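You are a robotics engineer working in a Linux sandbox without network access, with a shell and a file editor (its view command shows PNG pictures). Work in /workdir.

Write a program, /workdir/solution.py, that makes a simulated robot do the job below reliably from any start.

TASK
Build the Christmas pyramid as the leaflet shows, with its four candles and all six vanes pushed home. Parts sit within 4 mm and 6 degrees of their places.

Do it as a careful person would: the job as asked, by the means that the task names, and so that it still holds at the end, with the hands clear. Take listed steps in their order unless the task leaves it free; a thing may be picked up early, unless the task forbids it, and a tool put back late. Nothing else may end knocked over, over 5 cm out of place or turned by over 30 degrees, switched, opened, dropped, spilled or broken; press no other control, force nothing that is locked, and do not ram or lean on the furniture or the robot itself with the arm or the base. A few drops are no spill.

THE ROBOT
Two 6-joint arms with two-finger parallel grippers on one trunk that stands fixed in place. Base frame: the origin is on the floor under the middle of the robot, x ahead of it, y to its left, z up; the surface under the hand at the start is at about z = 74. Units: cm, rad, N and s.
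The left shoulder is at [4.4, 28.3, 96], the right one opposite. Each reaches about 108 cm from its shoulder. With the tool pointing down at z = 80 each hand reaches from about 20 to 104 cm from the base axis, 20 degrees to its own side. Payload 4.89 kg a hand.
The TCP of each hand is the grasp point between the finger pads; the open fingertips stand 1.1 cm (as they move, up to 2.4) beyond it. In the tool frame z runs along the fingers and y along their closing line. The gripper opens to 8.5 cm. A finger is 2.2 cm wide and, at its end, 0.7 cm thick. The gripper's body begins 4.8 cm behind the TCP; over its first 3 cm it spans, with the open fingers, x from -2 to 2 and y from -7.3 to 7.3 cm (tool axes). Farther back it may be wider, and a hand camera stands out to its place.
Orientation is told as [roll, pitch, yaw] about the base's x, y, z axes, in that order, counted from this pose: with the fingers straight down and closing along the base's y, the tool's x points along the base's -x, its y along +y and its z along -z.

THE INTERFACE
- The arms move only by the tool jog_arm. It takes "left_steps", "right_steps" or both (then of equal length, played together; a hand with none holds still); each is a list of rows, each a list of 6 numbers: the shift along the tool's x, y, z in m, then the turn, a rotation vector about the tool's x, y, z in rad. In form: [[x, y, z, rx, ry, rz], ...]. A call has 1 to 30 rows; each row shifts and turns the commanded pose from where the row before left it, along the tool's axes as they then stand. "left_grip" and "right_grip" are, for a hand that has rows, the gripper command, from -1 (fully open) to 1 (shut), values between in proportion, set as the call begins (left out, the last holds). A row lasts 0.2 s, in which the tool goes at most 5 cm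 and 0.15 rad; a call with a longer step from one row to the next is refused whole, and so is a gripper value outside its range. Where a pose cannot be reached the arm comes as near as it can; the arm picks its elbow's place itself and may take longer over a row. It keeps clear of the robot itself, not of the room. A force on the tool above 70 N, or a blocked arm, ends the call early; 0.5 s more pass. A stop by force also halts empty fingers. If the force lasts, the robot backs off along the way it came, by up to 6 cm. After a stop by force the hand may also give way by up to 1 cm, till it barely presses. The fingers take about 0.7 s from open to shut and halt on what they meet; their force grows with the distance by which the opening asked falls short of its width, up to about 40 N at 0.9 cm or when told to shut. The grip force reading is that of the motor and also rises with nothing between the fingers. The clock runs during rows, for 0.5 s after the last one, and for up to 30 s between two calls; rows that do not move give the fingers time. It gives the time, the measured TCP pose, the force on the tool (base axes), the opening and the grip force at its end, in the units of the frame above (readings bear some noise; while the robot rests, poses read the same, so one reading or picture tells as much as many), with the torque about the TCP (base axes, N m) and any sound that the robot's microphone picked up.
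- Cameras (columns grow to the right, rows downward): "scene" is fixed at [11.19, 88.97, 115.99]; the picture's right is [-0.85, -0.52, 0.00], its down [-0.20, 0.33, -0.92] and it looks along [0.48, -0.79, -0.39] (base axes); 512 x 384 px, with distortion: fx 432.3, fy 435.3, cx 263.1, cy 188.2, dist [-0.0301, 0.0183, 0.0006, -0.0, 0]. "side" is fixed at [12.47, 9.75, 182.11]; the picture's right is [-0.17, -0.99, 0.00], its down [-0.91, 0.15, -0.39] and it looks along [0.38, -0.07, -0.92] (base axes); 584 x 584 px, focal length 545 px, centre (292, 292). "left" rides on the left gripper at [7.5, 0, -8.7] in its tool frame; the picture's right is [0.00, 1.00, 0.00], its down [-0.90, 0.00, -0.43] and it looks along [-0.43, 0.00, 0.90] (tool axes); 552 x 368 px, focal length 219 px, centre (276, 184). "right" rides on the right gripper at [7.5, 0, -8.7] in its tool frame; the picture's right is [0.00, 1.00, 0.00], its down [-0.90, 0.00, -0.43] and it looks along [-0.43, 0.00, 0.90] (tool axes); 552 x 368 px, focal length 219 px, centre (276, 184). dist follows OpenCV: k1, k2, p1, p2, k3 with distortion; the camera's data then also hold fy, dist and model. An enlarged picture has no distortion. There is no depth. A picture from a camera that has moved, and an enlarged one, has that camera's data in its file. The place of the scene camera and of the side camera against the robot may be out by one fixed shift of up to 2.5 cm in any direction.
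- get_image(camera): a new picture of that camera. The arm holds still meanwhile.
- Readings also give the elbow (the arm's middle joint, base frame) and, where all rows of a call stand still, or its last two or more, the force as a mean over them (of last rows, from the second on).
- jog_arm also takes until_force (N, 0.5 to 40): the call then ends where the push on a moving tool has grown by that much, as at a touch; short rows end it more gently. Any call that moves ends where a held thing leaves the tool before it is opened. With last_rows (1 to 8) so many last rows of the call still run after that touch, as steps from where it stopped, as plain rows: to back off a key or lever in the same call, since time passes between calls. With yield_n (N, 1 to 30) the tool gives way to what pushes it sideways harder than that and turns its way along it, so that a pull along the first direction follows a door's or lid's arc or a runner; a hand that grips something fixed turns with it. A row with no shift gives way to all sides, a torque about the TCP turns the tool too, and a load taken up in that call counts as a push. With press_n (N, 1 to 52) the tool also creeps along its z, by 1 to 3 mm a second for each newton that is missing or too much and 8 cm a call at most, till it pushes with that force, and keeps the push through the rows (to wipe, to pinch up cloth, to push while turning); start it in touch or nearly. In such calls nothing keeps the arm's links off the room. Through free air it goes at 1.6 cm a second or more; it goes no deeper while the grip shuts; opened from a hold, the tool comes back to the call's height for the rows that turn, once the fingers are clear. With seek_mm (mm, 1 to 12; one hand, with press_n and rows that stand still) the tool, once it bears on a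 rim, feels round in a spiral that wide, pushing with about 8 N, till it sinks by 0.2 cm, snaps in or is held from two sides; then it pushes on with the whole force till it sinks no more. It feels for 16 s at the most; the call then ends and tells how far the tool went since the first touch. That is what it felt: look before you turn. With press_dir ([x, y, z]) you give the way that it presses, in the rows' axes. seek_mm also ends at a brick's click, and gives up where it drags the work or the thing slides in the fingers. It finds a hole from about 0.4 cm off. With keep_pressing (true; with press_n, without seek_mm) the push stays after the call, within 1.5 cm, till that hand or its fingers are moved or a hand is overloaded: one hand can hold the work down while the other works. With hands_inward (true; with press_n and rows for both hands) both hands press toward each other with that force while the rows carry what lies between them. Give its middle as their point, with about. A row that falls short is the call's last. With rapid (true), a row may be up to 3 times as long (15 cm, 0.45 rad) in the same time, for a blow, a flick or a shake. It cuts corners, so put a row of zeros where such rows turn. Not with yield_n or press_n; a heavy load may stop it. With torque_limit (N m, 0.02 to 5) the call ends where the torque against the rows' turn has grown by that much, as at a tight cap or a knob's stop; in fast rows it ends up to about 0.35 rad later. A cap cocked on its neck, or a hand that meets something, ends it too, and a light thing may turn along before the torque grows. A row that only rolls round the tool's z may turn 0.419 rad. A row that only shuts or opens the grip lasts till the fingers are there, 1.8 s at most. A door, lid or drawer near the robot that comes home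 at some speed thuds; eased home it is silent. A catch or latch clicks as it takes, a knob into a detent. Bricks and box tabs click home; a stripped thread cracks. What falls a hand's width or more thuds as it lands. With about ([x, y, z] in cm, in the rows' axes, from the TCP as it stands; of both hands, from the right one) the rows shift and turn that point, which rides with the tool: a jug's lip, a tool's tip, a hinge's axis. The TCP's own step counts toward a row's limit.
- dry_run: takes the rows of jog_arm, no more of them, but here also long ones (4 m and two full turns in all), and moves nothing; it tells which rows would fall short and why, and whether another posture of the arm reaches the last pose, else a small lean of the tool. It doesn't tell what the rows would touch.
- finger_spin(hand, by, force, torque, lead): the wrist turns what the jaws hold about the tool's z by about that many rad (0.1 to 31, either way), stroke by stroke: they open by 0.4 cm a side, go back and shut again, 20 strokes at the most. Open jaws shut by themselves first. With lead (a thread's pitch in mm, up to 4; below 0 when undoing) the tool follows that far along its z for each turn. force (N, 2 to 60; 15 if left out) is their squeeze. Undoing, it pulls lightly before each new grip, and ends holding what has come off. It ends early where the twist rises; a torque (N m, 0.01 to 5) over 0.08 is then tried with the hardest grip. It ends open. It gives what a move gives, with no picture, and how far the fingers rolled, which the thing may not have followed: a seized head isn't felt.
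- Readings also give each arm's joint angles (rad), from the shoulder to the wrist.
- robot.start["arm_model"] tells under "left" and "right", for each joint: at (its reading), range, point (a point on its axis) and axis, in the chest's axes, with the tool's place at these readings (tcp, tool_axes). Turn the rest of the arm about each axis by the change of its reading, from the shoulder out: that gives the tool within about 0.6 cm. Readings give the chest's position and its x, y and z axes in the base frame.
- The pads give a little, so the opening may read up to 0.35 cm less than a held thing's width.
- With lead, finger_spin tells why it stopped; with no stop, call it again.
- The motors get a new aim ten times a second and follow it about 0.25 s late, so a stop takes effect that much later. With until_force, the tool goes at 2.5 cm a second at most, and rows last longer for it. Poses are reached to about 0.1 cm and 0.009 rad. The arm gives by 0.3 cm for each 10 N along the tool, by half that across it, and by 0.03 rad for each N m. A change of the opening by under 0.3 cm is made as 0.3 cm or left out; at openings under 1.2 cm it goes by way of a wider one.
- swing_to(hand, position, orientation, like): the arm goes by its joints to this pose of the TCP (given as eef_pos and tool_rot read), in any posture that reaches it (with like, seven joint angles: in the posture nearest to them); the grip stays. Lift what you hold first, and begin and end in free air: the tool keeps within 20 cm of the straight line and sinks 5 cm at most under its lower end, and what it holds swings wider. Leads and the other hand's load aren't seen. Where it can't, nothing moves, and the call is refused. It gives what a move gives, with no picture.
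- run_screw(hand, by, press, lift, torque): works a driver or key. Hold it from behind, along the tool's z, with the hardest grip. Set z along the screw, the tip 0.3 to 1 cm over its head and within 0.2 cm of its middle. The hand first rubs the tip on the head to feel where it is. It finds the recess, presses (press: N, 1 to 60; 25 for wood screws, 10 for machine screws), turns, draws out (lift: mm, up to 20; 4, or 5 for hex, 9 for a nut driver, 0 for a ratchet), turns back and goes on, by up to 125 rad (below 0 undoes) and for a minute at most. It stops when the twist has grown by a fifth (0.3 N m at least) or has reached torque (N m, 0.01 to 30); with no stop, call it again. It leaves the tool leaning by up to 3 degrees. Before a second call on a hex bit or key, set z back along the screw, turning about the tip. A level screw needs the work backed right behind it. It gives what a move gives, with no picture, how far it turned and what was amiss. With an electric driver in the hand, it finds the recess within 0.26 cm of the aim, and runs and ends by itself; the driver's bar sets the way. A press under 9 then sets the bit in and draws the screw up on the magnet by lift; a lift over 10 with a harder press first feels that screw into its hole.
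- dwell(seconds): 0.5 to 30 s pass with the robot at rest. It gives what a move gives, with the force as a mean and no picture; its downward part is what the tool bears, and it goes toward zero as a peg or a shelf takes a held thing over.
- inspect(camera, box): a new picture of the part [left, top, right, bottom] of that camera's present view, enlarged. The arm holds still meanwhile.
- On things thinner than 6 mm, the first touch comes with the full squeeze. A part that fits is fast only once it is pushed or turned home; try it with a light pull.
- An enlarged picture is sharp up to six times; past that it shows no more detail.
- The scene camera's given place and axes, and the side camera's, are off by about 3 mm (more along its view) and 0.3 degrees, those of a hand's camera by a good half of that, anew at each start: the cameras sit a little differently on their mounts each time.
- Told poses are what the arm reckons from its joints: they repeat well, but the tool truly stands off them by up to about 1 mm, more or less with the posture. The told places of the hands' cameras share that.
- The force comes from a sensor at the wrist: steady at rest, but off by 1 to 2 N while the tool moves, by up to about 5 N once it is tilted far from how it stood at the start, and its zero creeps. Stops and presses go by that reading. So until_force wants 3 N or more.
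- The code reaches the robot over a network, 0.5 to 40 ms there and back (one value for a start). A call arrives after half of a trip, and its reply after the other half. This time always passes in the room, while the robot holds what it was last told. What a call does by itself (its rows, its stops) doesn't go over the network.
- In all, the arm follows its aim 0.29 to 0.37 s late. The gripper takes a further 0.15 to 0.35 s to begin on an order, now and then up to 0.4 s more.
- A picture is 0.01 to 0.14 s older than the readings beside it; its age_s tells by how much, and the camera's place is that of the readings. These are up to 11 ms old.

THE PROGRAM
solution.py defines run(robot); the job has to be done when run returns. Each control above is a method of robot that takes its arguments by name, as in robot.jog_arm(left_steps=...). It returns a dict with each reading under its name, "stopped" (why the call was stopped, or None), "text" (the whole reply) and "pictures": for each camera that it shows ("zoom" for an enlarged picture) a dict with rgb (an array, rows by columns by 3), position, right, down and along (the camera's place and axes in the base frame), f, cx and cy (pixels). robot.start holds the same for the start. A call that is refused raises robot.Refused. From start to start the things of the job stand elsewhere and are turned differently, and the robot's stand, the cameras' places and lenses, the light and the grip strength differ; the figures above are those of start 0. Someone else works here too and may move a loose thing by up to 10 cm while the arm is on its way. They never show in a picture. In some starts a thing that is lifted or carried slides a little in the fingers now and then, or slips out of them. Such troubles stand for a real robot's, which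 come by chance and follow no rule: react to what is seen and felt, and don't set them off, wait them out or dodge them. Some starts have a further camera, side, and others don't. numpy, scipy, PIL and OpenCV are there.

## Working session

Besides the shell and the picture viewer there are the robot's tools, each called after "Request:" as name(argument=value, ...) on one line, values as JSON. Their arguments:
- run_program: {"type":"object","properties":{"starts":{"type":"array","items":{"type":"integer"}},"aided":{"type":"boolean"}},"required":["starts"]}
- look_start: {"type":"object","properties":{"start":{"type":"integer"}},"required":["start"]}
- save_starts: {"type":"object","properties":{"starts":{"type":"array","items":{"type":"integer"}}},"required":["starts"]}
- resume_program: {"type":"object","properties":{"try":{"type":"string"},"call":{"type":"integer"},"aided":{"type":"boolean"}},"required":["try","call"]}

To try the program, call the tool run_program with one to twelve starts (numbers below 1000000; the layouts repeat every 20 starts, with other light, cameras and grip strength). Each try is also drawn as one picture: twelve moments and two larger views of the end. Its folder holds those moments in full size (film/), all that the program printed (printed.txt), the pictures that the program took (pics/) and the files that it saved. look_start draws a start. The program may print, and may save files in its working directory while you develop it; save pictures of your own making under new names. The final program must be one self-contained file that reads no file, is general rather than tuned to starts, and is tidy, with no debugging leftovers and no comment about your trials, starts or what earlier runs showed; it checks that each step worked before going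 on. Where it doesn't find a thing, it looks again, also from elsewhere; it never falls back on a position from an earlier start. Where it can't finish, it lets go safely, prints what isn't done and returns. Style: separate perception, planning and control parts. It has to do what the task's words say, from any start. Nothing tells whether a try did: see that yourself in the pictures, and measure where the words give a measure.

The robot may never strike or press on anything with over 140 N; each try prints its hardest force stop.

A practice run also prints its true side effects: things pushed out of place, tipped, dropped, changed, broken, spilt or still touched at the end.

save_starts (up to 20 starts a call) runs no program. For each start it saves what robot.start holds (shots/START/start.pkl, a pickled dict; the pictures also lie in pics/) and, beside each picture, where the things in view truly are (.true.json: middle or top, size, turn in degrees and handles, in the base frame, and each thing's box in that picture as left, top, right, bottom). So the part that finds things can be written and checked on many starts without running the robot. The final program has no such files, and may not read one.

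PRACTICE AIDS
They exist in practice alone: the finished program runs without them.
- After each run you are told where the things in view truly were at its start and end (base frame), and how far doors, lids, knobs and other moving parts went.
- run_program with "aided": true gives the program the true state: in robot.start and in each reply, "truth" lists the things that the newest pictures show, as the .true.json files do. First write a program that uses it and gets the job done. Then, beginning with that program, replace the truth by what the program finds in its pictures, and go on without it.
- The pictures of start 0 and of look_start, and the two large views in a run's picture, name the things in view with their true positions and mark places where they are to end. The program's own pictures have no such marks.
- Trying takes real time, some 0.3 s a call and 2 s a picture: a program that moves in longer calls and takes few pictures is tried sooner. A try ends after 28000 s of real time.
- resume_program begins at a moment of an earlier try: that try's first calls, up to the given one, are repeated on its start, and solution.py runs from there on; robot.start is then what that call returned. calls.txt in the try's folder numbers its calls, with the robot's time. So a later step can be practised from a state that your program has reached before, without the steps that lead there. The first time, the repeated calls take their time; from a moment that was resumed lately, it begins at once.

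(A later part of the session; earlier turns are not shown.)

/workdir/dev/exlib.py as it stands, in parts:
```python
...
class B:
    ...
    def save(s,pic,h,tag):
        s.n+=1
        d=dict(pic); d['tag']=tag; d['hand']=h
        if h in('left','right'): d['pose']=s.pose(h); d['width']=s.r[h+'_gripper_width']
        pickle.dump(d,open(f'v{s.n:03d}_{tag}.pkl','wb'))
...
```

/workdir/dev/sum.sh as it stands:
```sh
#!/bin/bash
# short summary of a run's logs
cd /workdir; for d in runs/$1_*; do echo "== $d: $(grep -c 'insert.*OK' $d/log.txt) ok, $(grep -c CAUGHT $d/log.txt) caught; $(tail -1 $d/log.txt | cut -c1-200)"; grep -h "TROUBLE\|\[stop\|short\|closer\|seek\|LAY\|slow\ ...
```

Request:
run_program(starts=[352,373,394,415,436,457,478,499])

```text
start 352: the program ran to its end; ended at 994 s after 585 calls; force stops 0; side effects: none; picture: runs/040_start352/film.png
truly, at the start (base frame, cm): pyramid base middle [64.2, 4.2, 75.7], turned -165.0 degrees; pyramid turntable middle [83.2, 44.1, 82.1], turned -160.0 degrees; turned pillar middle [72.0, 33.2, 81.3], turned 171.0 degrees; turned pillar middle [71.0, 26.8, 81.3], turned 171.0 degrees; thin candle middle [60.9, 47.1, 78.3], turned 171.0 degrees; thin candle middle [60.0, 40.9, 78.3], turned 171.0 degrees; thin candle middle [59.1, 34.8, 78.3], turned 171.0 degrees; thin candle middle [58.1, 28.7, 78.3], turned 171.0 degrees; cross beam middle [55.7, 57.5, 74.6], turned 173.0 degrees; rotor hub middle [83.1, -32.8, 76.7], turned -164.0 degrees; rotor vane middle [59.1, -17.8, 78.0], turned 90.0 degrees; rotor vane middle [66.3, -17.8, 78.0], turned 90.0 degrees; rotor vane middle [73.5, -17.8, 78.0], turned 90.0 degrees; rotor vane middle [59.0, -29.8, 78.0], turned -90.0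 degrees; rotor vane middle [66.2, -29.8, 78.0], turned -90.0 degrees; rotor vane middle [73.4, -29.8, 78.0], turned -90.0 degrees
truly, at the end (base frame, cm): pyramid base middle [64.2, 4.2, 75.7], turned -165.0 degrees; pyramid turntable middle [64.2, 4.2, 84.2], turned 172.0 degrees; turned pillar middle [71.5, 6.1, 82.5], turned 147.0 degrees; turned pillar middle [57.0, 2.3, 82.5], turned 116.0 degrees; thin candle middle [68.3, 12.3, 79.5], turned 75.0 degrees; thin candle middle [71.8, -0.8, 79.5], turned -112.0 degrees; thin candle middle [56.7, 9.2, 79.5], turned 71.0 degrees; thin candle middle [60.2, -3.9, 79.5], turned 144.0 degrees; cross beam middle [64.2, 4.2, 88.1], turned -165.0 degrees; rotor hub middle [64.2, 4.2, 92.9], turned -131.0 degrees; rotor vane middle [70.7, 3.0, 93.7], turned -10.0 degrees; rotor vane middle [68.5, 9.2, 93.7], turned 50.0 degrees; rotor vane middle [61.9, 10.4, 93.7], turned 111.0 degrees; rotor vane middle [57.8, 5.5, 93.7], turned 168.0 degrees; rotor vane middle [59.9, -0.8, 93.7], turned -131.0 degrees; rotor vane middle [66.5, -2.0, 93.7], turned -70.0 degrees
The pyramid is built.

start 373: the program ran to its end; ended at 1456 s after 701 calls; force stops 0; side effects: none; picture: runs/040_start373/film.png
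truly, at the start (base frame, cm): pyramid base middle [68.9, 6.5, 75.7], turned -174.0 degrees; pyramid turntable middle [71.7, 43.3, 83.0], turned 176.0 degrees; turned pillar middle [73.4, 32.7, 81.3], turned 176.0 degrees; turned pillar middle [73.0, 26.2, 81.3], turned 176.0 degrees; thin candle middle [61.3, 45.5, 78.3], turned 176.0 degrees; thin candle middle [60.9, 39.3, 78.3], turned 176.0 degrees; thin candle middle [60.4, 33.2, 78.3], turned 176.0 degrees; thin candle middle [60.0, 27.0, 78.3], turned 176.0 degrees; cross beam middle [51.6, 32.3, 74.6], turned -82.0 degrees; rotor hub middle [51.3, -30.6, 76.7], turned -96.0 degrees; rotor vane middle [59.5, -14.0, 78.0], turned 90.0 degrees; rotor vane middle [66.7, -14.0, 78.0], turned 90.0 degrees; rotor vane middle [73.9, -14.0, 78.0], turned 90.0 degrees; rotor vane middle [59.5, -26.0, 78.0], turned -90.0 degrees; rotor vane middle [66.7, -26.0, 78.0], turned -90.0 degrees; rotor vane middle [73.9, -26.0, 78.0], turned -90.0 degrees
truly, at the end (base frame, cm): pyramid base middle [69.0, 6.4, 75.7], turned -174.0 degrees; pyramid turntable middle [69.0, 6.4, 84.2], turned 144.0 degrees; turned pillar middle [76.4, 7.2, 82.5], turned 149.0 degrees; turned pillar middle [61.5, 5.6, 82.5], turned 105.0 degrees; thin candle middle [74.2, 13.8, 79.5], turned 70.0 degrees; thin candle middle [75.7, 0.3, 79.5], turned -113.0 degrees; thin candle middle [62.3, 12.5, 79.5], turned 62.0 degrees; thin candle middle [63.8, -1.0, 79.5], turned 134.0 degrees; cross beam middle [69.0, 6.4, 88.1], turned 6.0 degrees; rotor hub middle [53.4, -53.7, 73.7], turned 179.0 degrees; rotor vane middle [59.5, -14.0, 78.0], turned 90.0 degrees; rotor vane middle [66.7, -14.0, 78.0], turned 90.0 degrees; rotor vane middle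 [73.9, -14.0, 78.0], turned 90.0 degrees; rotor vane middle [59.5, -26.0, 78.0], turned -90.0 degrees; rotor vane middle [66.7, -26.0, 78.0], turned -90.0 degrees; rotor vane middle [73.9, -26.0, 78.0], turned -90.0 degrees
Setback: the hub is not where it was.
Setback: there is no hub that a hand can get at.
Setback: there is no hub that a hand can get at.
Setback: there is no hub that a hand can get at.
Setback: there is no hub that a hand can get at.
Setback: there is no hub that a hand can get at.
Setback: there is no hub that a hand can get at.
Setback: there is no hub that a hand can get at.
Setback: there is no hub that a hand can get at.
Setback: there is no hub that a hand can get at.
Setback: there is no hub that a hand can get at.
Setback: there is no hub that a hand can get at.
Not done: still to go in: hub, vane, vane, vane, vane, vane, vane.

start 394: the program ran to its end; ended at 1089 s after 616 calls; force stops 0; side effects: none; picture: runs/040_start394/film.png
truly, at the start (base frame, cm): pyramid base middle [40.4, 2.1, 75.7], turned -89.0 degrees; pyramid turntable middle [51.8, 45.3, 82.3], turned 73.0 degrees; turned pillar middle [51.8, 26.3, 81.3], turned 173.0 degrees; turned pillar middle [50.9, 19.9, 81.3], turned 173.0 degrees; thin candle middle [40.4, 39.9, 78.3], turned 173.0 degrees; thin candle middle [39.6, 33.8, 78.3], turned 173.0 degrees; thin candle middle [38.8, 27.6, 78.3], turned 173.0 degrees; thin candle middle [38.0, 21.5, 78.3], turned 173.0 degrees; cross beam middle [25.2, 26.6, 74.6], turned -83.0 degrees; rotor hub middle [33.1, -24.5, 77.5], turned -177.0 degrees; rotor vane middle [40.0, -18.1, 78.0], turned 93.0 degrees; rotor vane middle [47.2, -17.7, 78.0], turned 93.0 degrees; rotor vane middle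 [54.4, -17.3, 78.0], turned 93.0 degrees; rotor vane middle [40.7, -30.1, 78.0], turned -87.0 degrees; rotor vane middle [47.8, -29.7, 78.0], turned -87.0 degrees; rotor vane middle [55.0, -29.3, 78.0], turned -87.0 degrees
truly, at the end (base frame, cm): pyramid base middle [40.4, 2.0, 75.7], turned -89.0 degrees; pyramid turntable middle [40.4, 2.0, 84.2], turned 7.0 degrees; turned pillar middle [40.6, -5.5, 82.5], turned -120.0 degrees; turned pillar middle [40.3, 9.5, 82.5], turned 165.0 degrees; thin candle middle [47.3, -3.8, 79.5], turned 109.0 degrees; thin candle middle [33.7, -4.1, 79.5], turned 154.0 degrees; thin candle middle [47.1, 8.1, 79.5], turned 130.0 degrees; thin candle middle [33.5, 7.9, 79.5], turned -148.0 degrees; cross beam middle [40.4, 2.0, 88.1], turned -89.0 degrees; rotor hub middle [40.4, 2.0, 92.9], turned -164.0 degrees; rotor vane middle [39.0, -4.4, 93.7], turned -102.0 degrees; rotor vane middle [42.1, 8.4, 93.7], turned 75.0 degrees; rotor vane middle [45.1, -2.6, 93.7], turned -44.0 degrees; rotor vane middle [46.7, 3.9, 93.7], turned 17.0 degrees; rotor vane middle [35.8, 6.7, 93.7], turned 134.0 degrees; rotor vane middle [34.1, 0.2, 93.7], turned -165.0 degrees
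The pyramid is built.

start 415: the program ran to its end; ended at 1064 s after 606 calls; force stops 0; side effects: none; picture: runs/040_start415/film.png
truly, at the start (base frame, cm): pyramid base middle [42.7, -0.5, 75.7], turned -89.0 degrees; pyramid turntable middle [61.3, 38.0, 82.2], turned 27.0 degrees; turned pillar middle [55.3, 26.9, 81.3], turned -177.0 degrees; turned pillar middle [55.7, 20.5, 81.3], turned -177.0 degrees; thin candle middle [41.7, 38.2, 78.3], turned -177.0 degrees; thin candle middle [42.0, 32.0, 78.3], turned -177.0 degrees; thin candle middle [42.4, 25.9, 78.3], turned -177.0 degrees; thin candle middle [42.7, 19.7, 78.3], turned -177.0 degrees; cross beam middle [26.9, 39.5, 74.6], turned 82.0 degrees; rotor hub middle [24.5, -18.1, 76.7], turned -158.0 degrees; rotor vane middle [32.1, -22.2, 78.0], turned 87.0 degrees; rotor vane middle [39.3, -22.7, 78.0], turned 87.0 degrees; rotor vane middle [46.4, -23.1, 78.0], turned 87.0 degrees; rotor vane middle [31.4, -34.2, 78.0], turned -93.0 degrees; rotor vane middle [38.6, -34.6, 78.0], turned -93.0 degrees; rotor vane middle [45.7, -35.1, 78.0], turned -93.0 degrees
truly, at the end (base frame, cm): pyramid base middle [42.7, -0.5, 75.7], turned -89.0 degrees; pyramid turntable middle [42.7, -0.5, 84.2], turned -6.0 degrees; turned pillar middle [42.7, 7.0, 82.5], turned 131.0 degrees; turned pillar middle [42.9, -8.0, 82.5], turned 169.0 degrees; thin candle middle [35.9, 5.4, 79.5], turned 153.0 degrees; thin candle middle [49.5, 5.6, 79.5], turned 132.0 degrees; thin candle middle [36.1, -6.6, 79.5], turned -137.0 degrees; thin candle middle [49.6, -6.4, 79.5], turned 37.0 degrees; cross beam middle [42.8, -0.5, 88.1], turned 91.0 degrees; rotor hub middle [42.7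, -0.5, 92.9], turned -150.0 degrees; rotor vane middle [48.4, 2.8, 93.7], turned 30.0 degrees; rotor vane middle [37.0, 2.7, 93.7], turned 151.0 degrees; rotor vane middle [42.6, 6.1, 93.7], turned 92.0 degrees; rotor vane middle [37.0, -3.8, 93.7], turned -150.0 degrees; rotor vane middle [42.8, -7.1, 93.7], turned -90.0 degrees; rotor vane middle [48.5, -3.8, 93.7], turned -30.0 degrees
The pyramid is built.

start 436: the program ran to its end; ended at 1349 s after 717 calls; force stops 0; side effects: none; picture: runs/040_start436/film.png
truly, at the start (base frame, cm): pyramid base middle [50.3, 6.6, 75.7], turned -172.0 degrees; pyramid turntable middle [62.6, 53.2, 82.1], turned -139.0 degrees; turned pillar middle [68.0, 32.7, 81.3], turned -174.0 degrees; turned pillar middle [68.7, 26.3, 81.3], turned -174.0 degrees; thin candle middle [53.7, 43.2, 78.3], turned -174.0 degrees; thin candle middle [54.4, 37.0, 78.3], turned -174.0 degrees; thin candle middle [55.1, 30.9, 78.3], turned -174.0 degrees; thin candle middle [55.8, 24.7, 78.3], turned -174.0 degrees; cross beam middle [42.0, 40.8, 74.6], turned 94.0 degrees; rotor hub middle [45.7, -21.2, 77.5], turned 169.0 degrees; rotor vane middle [53.9, -16.6, 78.0], turned 79.0 degrees; rotor vane middle [61.0, -18.0, 78.0], turned 79.0 degrees; rotor vane middle [68.1, -19.3, 78.0], turned 79.0 degrees; rotor vane middle [51.7, -28.4, 78.0], turned -101.0 degrees; rotor vane middle [58.8, -29.7, 78.0], turned -101.0 degrees; rotor vane middle [65.9, -31.1, 78.0], turned -101.0 degrees
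truly, at the end (base frame, cm): pyramid base middle [50.3, 6.6, 75.7], turned -172.0 degrees; pyramid turntable middle [50.3, 6.6, 84.2], turned 171.0 degrees; turned pillar middle [57.7, 7.6, 82.5], turned 161.0 degrees; turned pillar middle [42.9, 5.6, 82.5], turned -155.0 degrees; thin candle middle [55.3, 14.1, 79.5], turned 78.0 degrees; thin candle middle [57.2, 0.6, 79.5], turned -111.0 degrees; thin candle middle [43.5, 12.5, 79.5], turned -95.0 degrees; thin candle middle [45.3, -1.0, 79.5], turned 150.0 degrees; cross beam middle [50.3, 6.6, 88.1], turned 8.0 degrees; rotor hub middle [50.3, 6.6, 92.9], turned -156.0 degrees; rotor vane middle [44.2, 4.1, 93.7], turned -158.0 degrees; rotor vane middle [49.4, 0.1, 93.7], turned -98.0 degrees; rotor vane middle [55.6, 2.7, 93.7], turned -36.0 degrees; rotor vane middle [56.4, 9.2, 93.7], turned 23.0 degrees; rotor vane middle [51.1, 13.1, 93.7], turned 83.0 degrees; rotor vane middle [45.0, 10.5, 93.7], turned 144.0 degrees
Setback: the beam slipped out of the fingers.
Setback: there is no beam that a hand can get at.
Setback: there is no beam that a hand can get at.
Setback: there is no beam that a hand can get at.
Setback: there is no beam that a hand can get at.
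Setback: the vane slipped out of the fingers.
The pyramid is built.

start 457: the program ran to its end; ended at 1063 s after 597 calls; force stops 0; side effects: none; picture: runs/040_start457/film.png
truly, at the start (base frame, cm): pyramid base middle [44.5, 4.7, 75.7], turned -91.0 degrees; pyramid turntable middle [39.8, 55.2, 82.4], turned 10.0 degrees; turned pillar middle [53.5, 28.5, 81.3], turned 180.0 degrees; turned pillar middle [53.5, 22.0, 81.3], turned 180.0 degrees; thin candle middle [40.5, 40.5, 78.3], turned 180.0 degrees; thin candle middle [40.5, 34.3, 78.3], turned 180.0 degrees; thin candle middle [40.5, 28.1, 78.3], turned 180.0 degrees; thin candle middle [40.5, 21.9, 78.3], turned 180.0 degrees; cross beam middle [31.0, 31.1, 74.6], turned -98.0 degrees; rotor hub middle [37.2, -25.2, 77.5], turned 155.0 degrees; rotor vane middle [46.2, -22.8, 78.0], turned 65.0 degrees; rotor vane middle [52.8, -25.9, 78.0], turned 65.0 degrees; rotor vane middle [59.3, -28.9, 78.0], turned 65.0 degrees; rotor vane middle [41.2, -33.7, 78.0], turned -115.0 degrees; rotor vane middle [47.7, -36.7, 78.0], turned -115.0 degrees; rotor vane middle [54.3, -39.8, 78.0], turned -115.0 degrees
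truly, at the end (base frame, cm): pyramid base middle [44.5, 4.7, 75.7], turned -91.0 degrees; pyramid turntable middle [44.5, 4.7, 84.2], turned -71.0 degrees; turned pillar middle [44.4, -2.8, 82.5], turned -123.0 degrees; turned pillar middle [44.5, 12.2, 82.5], turned 162.0 degrees; thin candle middle [51.2, -1.3, 79.5], turned 143.0 degrees; thin candle middle [37.6, -1.2, 79.5], turned 143.0 degrees; thin candle middle [51.3, 10.6, 79.5], turned 132.0 degrees; thin candle middle [37.8, 10.8, 79.5], turned -148.0 degrees; cross beam middle [44.4, 4.7, 88.1], turned -91.0 degrees; rotor hub middle [44.5, 4.7, 92.9], turned -178.0 degrees; rotor vane middle [41.5, -1.2, 93.7], turned -116.0 degrees; rotor vane middle [47.6, 10.6, 93.7], turned 62.0 degrees; rotor vane middle [51.1, 5.0, 93.7], turned 2.0 degrees; rotor vane middle [48.0, -0.9, 93.7], turned -58.0 degrees; rotor vane middle [41.0, 10.3, 93.7], turned 122.0 degrees; rotor vane middle [37.9, 4.5, 93.7], turned -178.0 degrees
The pyramid is built.

start 478: the program ran to its end; ended at 1105 s after 613 calls; force stops 0; side effects: none; picture: runs/040_start478/film.png
truly, at the start (base frame, cm): pyramid base middle [45.8, 2.6, 75.7], turned 80.0 degrees; pyramid turntable middle [46.4, 51.1, 82.1], turned 162.0 degrees; turned pillar middle [45.8, 30.5, 81.3], turned -176.0 degrees; turned pillar middle [46.2, 24.0, 81.3], turned -176.0 degrees; thin candle middle [32.0, 41.6, 78.3], turned -176.0 degrees; thin candle middle [32.4, 35.4, 78.3], turned -176.0 degrees; thin candle middle [32.8, 29.2, 78.3], turned -176.0 degrees; thin candle middle [33.2, 23.0, 78.3], turned -176.0 degrees; cross beam middle [24.0, 33.3, 74.6], turned 104.0 degrees; rotor hub middle [25.2, -28.6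, 77.5], turned -170.0 degrees; rotor vane middle [31.2, -21.4, 78.0], turned 100.0 degrees; rotor vane middle [38.3, -20.1, 78.0], turned 100.0 degrees; rotor vane middle [45.4, -18.8, 78.0], turned 100.0 degrees; rotor vane middle [33.4, -33.2, 78.0], turned -80.0 degrees; rotor vane middle [40.5, -31.9, 78.0], turned -80.0 degrees; rotor vane middle [47.6, -30.6, 78.0], turned -80.0 degrees
truly, at the end (base frame, cm): pyramid base middle [45.8, 2.6, 75.7], turned 79.0 degrees; pyramid turntable middle [45.8, 2.6, 84.2], turned 83.0 degrees; turned pillar middle [47.2, 9.9, 82.5], turned 112.0 degrees; turned pillar middle [44.5, -4.8, 82.5], turned -82.0 degrees; thin candle middle [40.2, 9.7, 79.5], turned 18.0 degrees; thin candle middle [53.6, 7.2, 79.5], turned 172.0 degrees; thin candle middle [38.1, -2.1, 79.5], turned -175.0 degrees; thin candle middle [51.4, -4.6, 79.5], turned 177.0 degrees; cross beam middle [45.9, 2.6, 88.1], turned -101.0 degrees; rotor hub middle [45.8, 2.6, 92.9], turned -168.0 degrees; rotor vane middle [52.3, 3.9, 93.7], turned 12.0 degrees; rotor vane middle [47.8, 8.8, 93.7], turned 72.0 degrees; rotor vane middle [50.2, -2.3, 93.7], turned -48.0 degrees; rotor vane middle [39.4, 1.2, 93.7], turned -168.0 degrees; rotor vane middle [43.8, -3.7, 93.7], turned -107.0 degrees; rotor vane middle [41.4, 7.5, 93.7], turned 132.0 degrees
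Setback: the beam slipped out of the fingers.
The pyramid is built.

start 499: the program ran to its end; ended at 1101 s after 625 calls; force stops 0; side effects: none; picture: runs/040_start499/film.png
truly, at the start (base frame, cm): pyramid base middle [49.0, 4.2, 75.7], turned -89.0 degrees; pyramid turntable middle [75.7, 43.1, 82.1], turned 115.0 degrees; turned pillar middle [66.6, 28.2, 81.3], turned 177.0 degrees; turned pillar middle [66.3, 21.7, 81.3], turned 177.0 degrees; thin candle middle [54.3, 40.8, 78.3], turned 177.0 degrees; thin candle middle [53.9, 34.6, 78.3], turned 177.0 degrees; thin candle middle [53.6, 28.5, 78.3], turned 177.0 degrees; thin candle middle [53.3, 22.3, 78.3], turned 177.0 degrees; cross beam middle [39.3, 31.8, 74.6], turned -104.0 degrees; rotor hub middle [37.4, -19.6, 77.5], turned 159.0 degrees; rotor vane middle [46.2, -16.6, 78.0], turned 69.0 degrees; rotor vane middle [53.0, -19.2, 78.0], turned 69.0 degrees; rotor vane middle [59.7, -21.8, 78.0], turned 69.0 degrees; rotor vane middle [41.9, -27.8, 78.0], turned -111.0 degrees; rotor vane middle [48.6, -30.4, 78.0], turned -111.0 degrees; rotor vane middle [55.3, -33.0, 78.0], turned -111.0 degrees
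truly, at the end (base frame, cm): pyramid base middle [49.0, 4.2, 75.7], turned -89.0 degrees; pyramid turntable middle [49.0, 4.2, 84.2], turned 72.0 degrees; turned pillar middle [48.9, 11.7, 82.5], turned 112.0 degrees; turned pillar middle [49.2, -3.3, 82.5], turned 162.0 degrees; thin candle middle [42.1, 10.1, 79.5], turned 149.0 degrees; thin candle middle [55.7, 10.3, 79.5], turned 123.0 degrees; thin candle middle [42.4, -1.9, 79.5], turned 148.0 degrees; thin candle middle [56.0, -1.6, 79.5], turned 25.0 degrees; cross beam middle [49.0, 4.2, 88.1], turned -89.0 degrees; rotor hub middle [49.0, 4.2, 92.9], turned 176.0 degrees; rotor vane middle [46.0, 10.0, 93.7], turned 119.0 degrees; rotor vane middle [42.5, 4.6, 93.7], turned 177.0 degrees; rotor vane middle [45.3, -1.2, 93.7], turned -125.0 degrees; rotor vane middle [51.9, -1.8, 93.7], turned -65.0 degrees; rotor vane middle [55.6, 3.6, 93.7], turned -6.0 degrees; rotor vane middle [52.7, 9.6, 93.7], turned 56.0 degrees
Setback: the beam is not where it was.
The pyramid is built.
```

```bash
cd /workdir && dev/sum.sh 040 170 20; grep -h "CAUGHT" runs/040_*/log.txt | cut -c1-170
```

```text
== runs/040_start352: 15 ok, 0 caught; [585 994s] END cpu 113.63 real 2105.34
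[140 238s]   [stop] stopped in row 5 (left hand): it sank and bears again, or is held from two sides; the commanded pose is now the measured one
[140 238s]   [seek] [ 0.   -0.01 -1.14] ["left joints allow a turn about the tool's z of: [2.967, -2.967]", 'the left tool went since the first touch: [0.01, -0.01, -1.15
== runs/040_start373: 8 ok, 0 caught; [701 1456s] END cpu 559.16 real 3806.2
[25 46s]   closer vane [ 73.2 -14.3  78.4] 1
[28 55s]   closer beam [51.8 32.4 74.7] 1
[143 267s]   [stop] stopped in row 5 (left hand): it sank and bears again, or is held from two sides; the commanded pose is now the measured one
[143 267s]   [seek] [ 0.07 -0.05 -1.15] ["left joints allow a turn about the tool's z of: [2.793, -3.142]", 'the left tool went since the first touch: [0.06, -0.05, -1.16
[251 457s]   [short] left [ 0.009 -0.032  0.569] [0. 0. 0.] time: 456.6 | left_eef_pos: [74.21, 13.58, 86.75] | left_tool_rot: [0.009, 0.011, -1.471] | left_ft_force: [0.
[298 538s] TROUBLE the hub is not where it was  
[313 563s]   closer vane [ 73.4 -14.3  78.2] 1
[337 609s] TROUBLE there is no hub that a hand can get at  
[352 653s]   closer vane [ 73.4 -14.3  78.1] 1
[376 697s] TROUBLE there is no hub that a hand can get at  
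[391 739s]   closer vane [ 73.5 -14.2  78.1] 1
[394 744s]   closer hub [ 52.3 -50.1  76.7] 1
[418 790s] TROUBLE there is no hub that a hand can get at  
[433 832s]   closer vane [ 73.4 -14.2  78.1] 1
[457 876s] TROUBLE there is no hub that a hand can get at  
[472 918s]   closer vane [ 73.3 -14.2  78.2] 1
[475 922s]   closer hub [ 50.2 -50.2  76.4] 1
[499 968s] TROUBLE there is no hub that a hand can get at  
[514 1008s]   closer vane [ 73.3 -14.3  78.2] 1
[538 1049s] TROUBLE there is no hub that a hand can get at  
== runs/040_start394: 15 ok, 0 caught; [616 1089s] END cpu 116.31 real 2318.72
[65 114s]   [slow route] 2.2 39
== runs/040_start415: 15 ok, 0 caught; [606 1064s] END cpu 116.76 real 2259.83
== runs/040_start436: 15 ok, 0 caught; [717 1349s] END cpu 222.17 real 2669.73
[272 485s]   [stop] stopped in row 6 (left hand): the held thing left the tool; the commanded pose is now the measured one
[272 485s]   [snd] heard: thud
[272 485s] TROUBLE the beam slipped out of the fingers  
[287 519s]   closer beam [48. 13. 77.] 1
[287 519s] TROUBLE there is no beam that a hand can get at  
[302 553s]   closer beam [47.9 13.1 77.1] 1
[302 553s] TROUBLE there is no beam that a hand can get at  
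[317 586s]   closer beam [48.  13.1 77. ] 1
[322 610s]   [seek] [ 3.    5.23 -1.25] ["left joints allow a turn about the tool's z of: [5.76, -0.175]"] None
[323 612s] TROUBLE there is no beam that a hand can get at  
[338 650s]   closer beam [49.7 14.7 76.3] 1
[343 672s]   [seek] [ 3.09  5.37 -0.18] ["left joints allow a turn about the tool's z of: [1.92, -4.189]"] None
[344 674s] TROUBLE there is no beam that a hand can get at  
[652 1216s]   [stop] stopped in row 20 (right hand): the held thing left the tool; the commanded pose is now the measured one
[652 1216s]   [snd] heard: thud
[652 1216s] TROUBLE the vane slipped out of the fingers  
== runs/040_start457: 15 ok, 0 caught; [597 1063s] END cpu 110.65 real 2252.11
== runs/040_start478: 15 ok, 0 caught; [613 1106s] END cpu 125.52 real 2302.74
[138 257s]   [stop] stopped in row 5 (left hand): it sank and bears again, or is held from two sides; the commanded pose is now the measured one
[138 257s]   [seek] [-0.1  -0.03 -1.17] ["left joints allow a turn about the tool's z of: [3.142, -2.793]", 'the left tool went since the first touch: [-0.1, -0.04, -1.16
[254 454s]   [stop] stopped in row 8 (left hand): the held thing left the tool; the commanded pose is now the measured one
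[254 454s] TROUBLE the beam slipped out of the fingers  
== runs/040_start499: 15 ok, 0 caught; [625 1101s] END cpu 129.47 real 2302.64
[266 474s] TROUBLE the beam is not where it was  
[281 500s]   closer beam [32.8 25.1 74.8] 1
```

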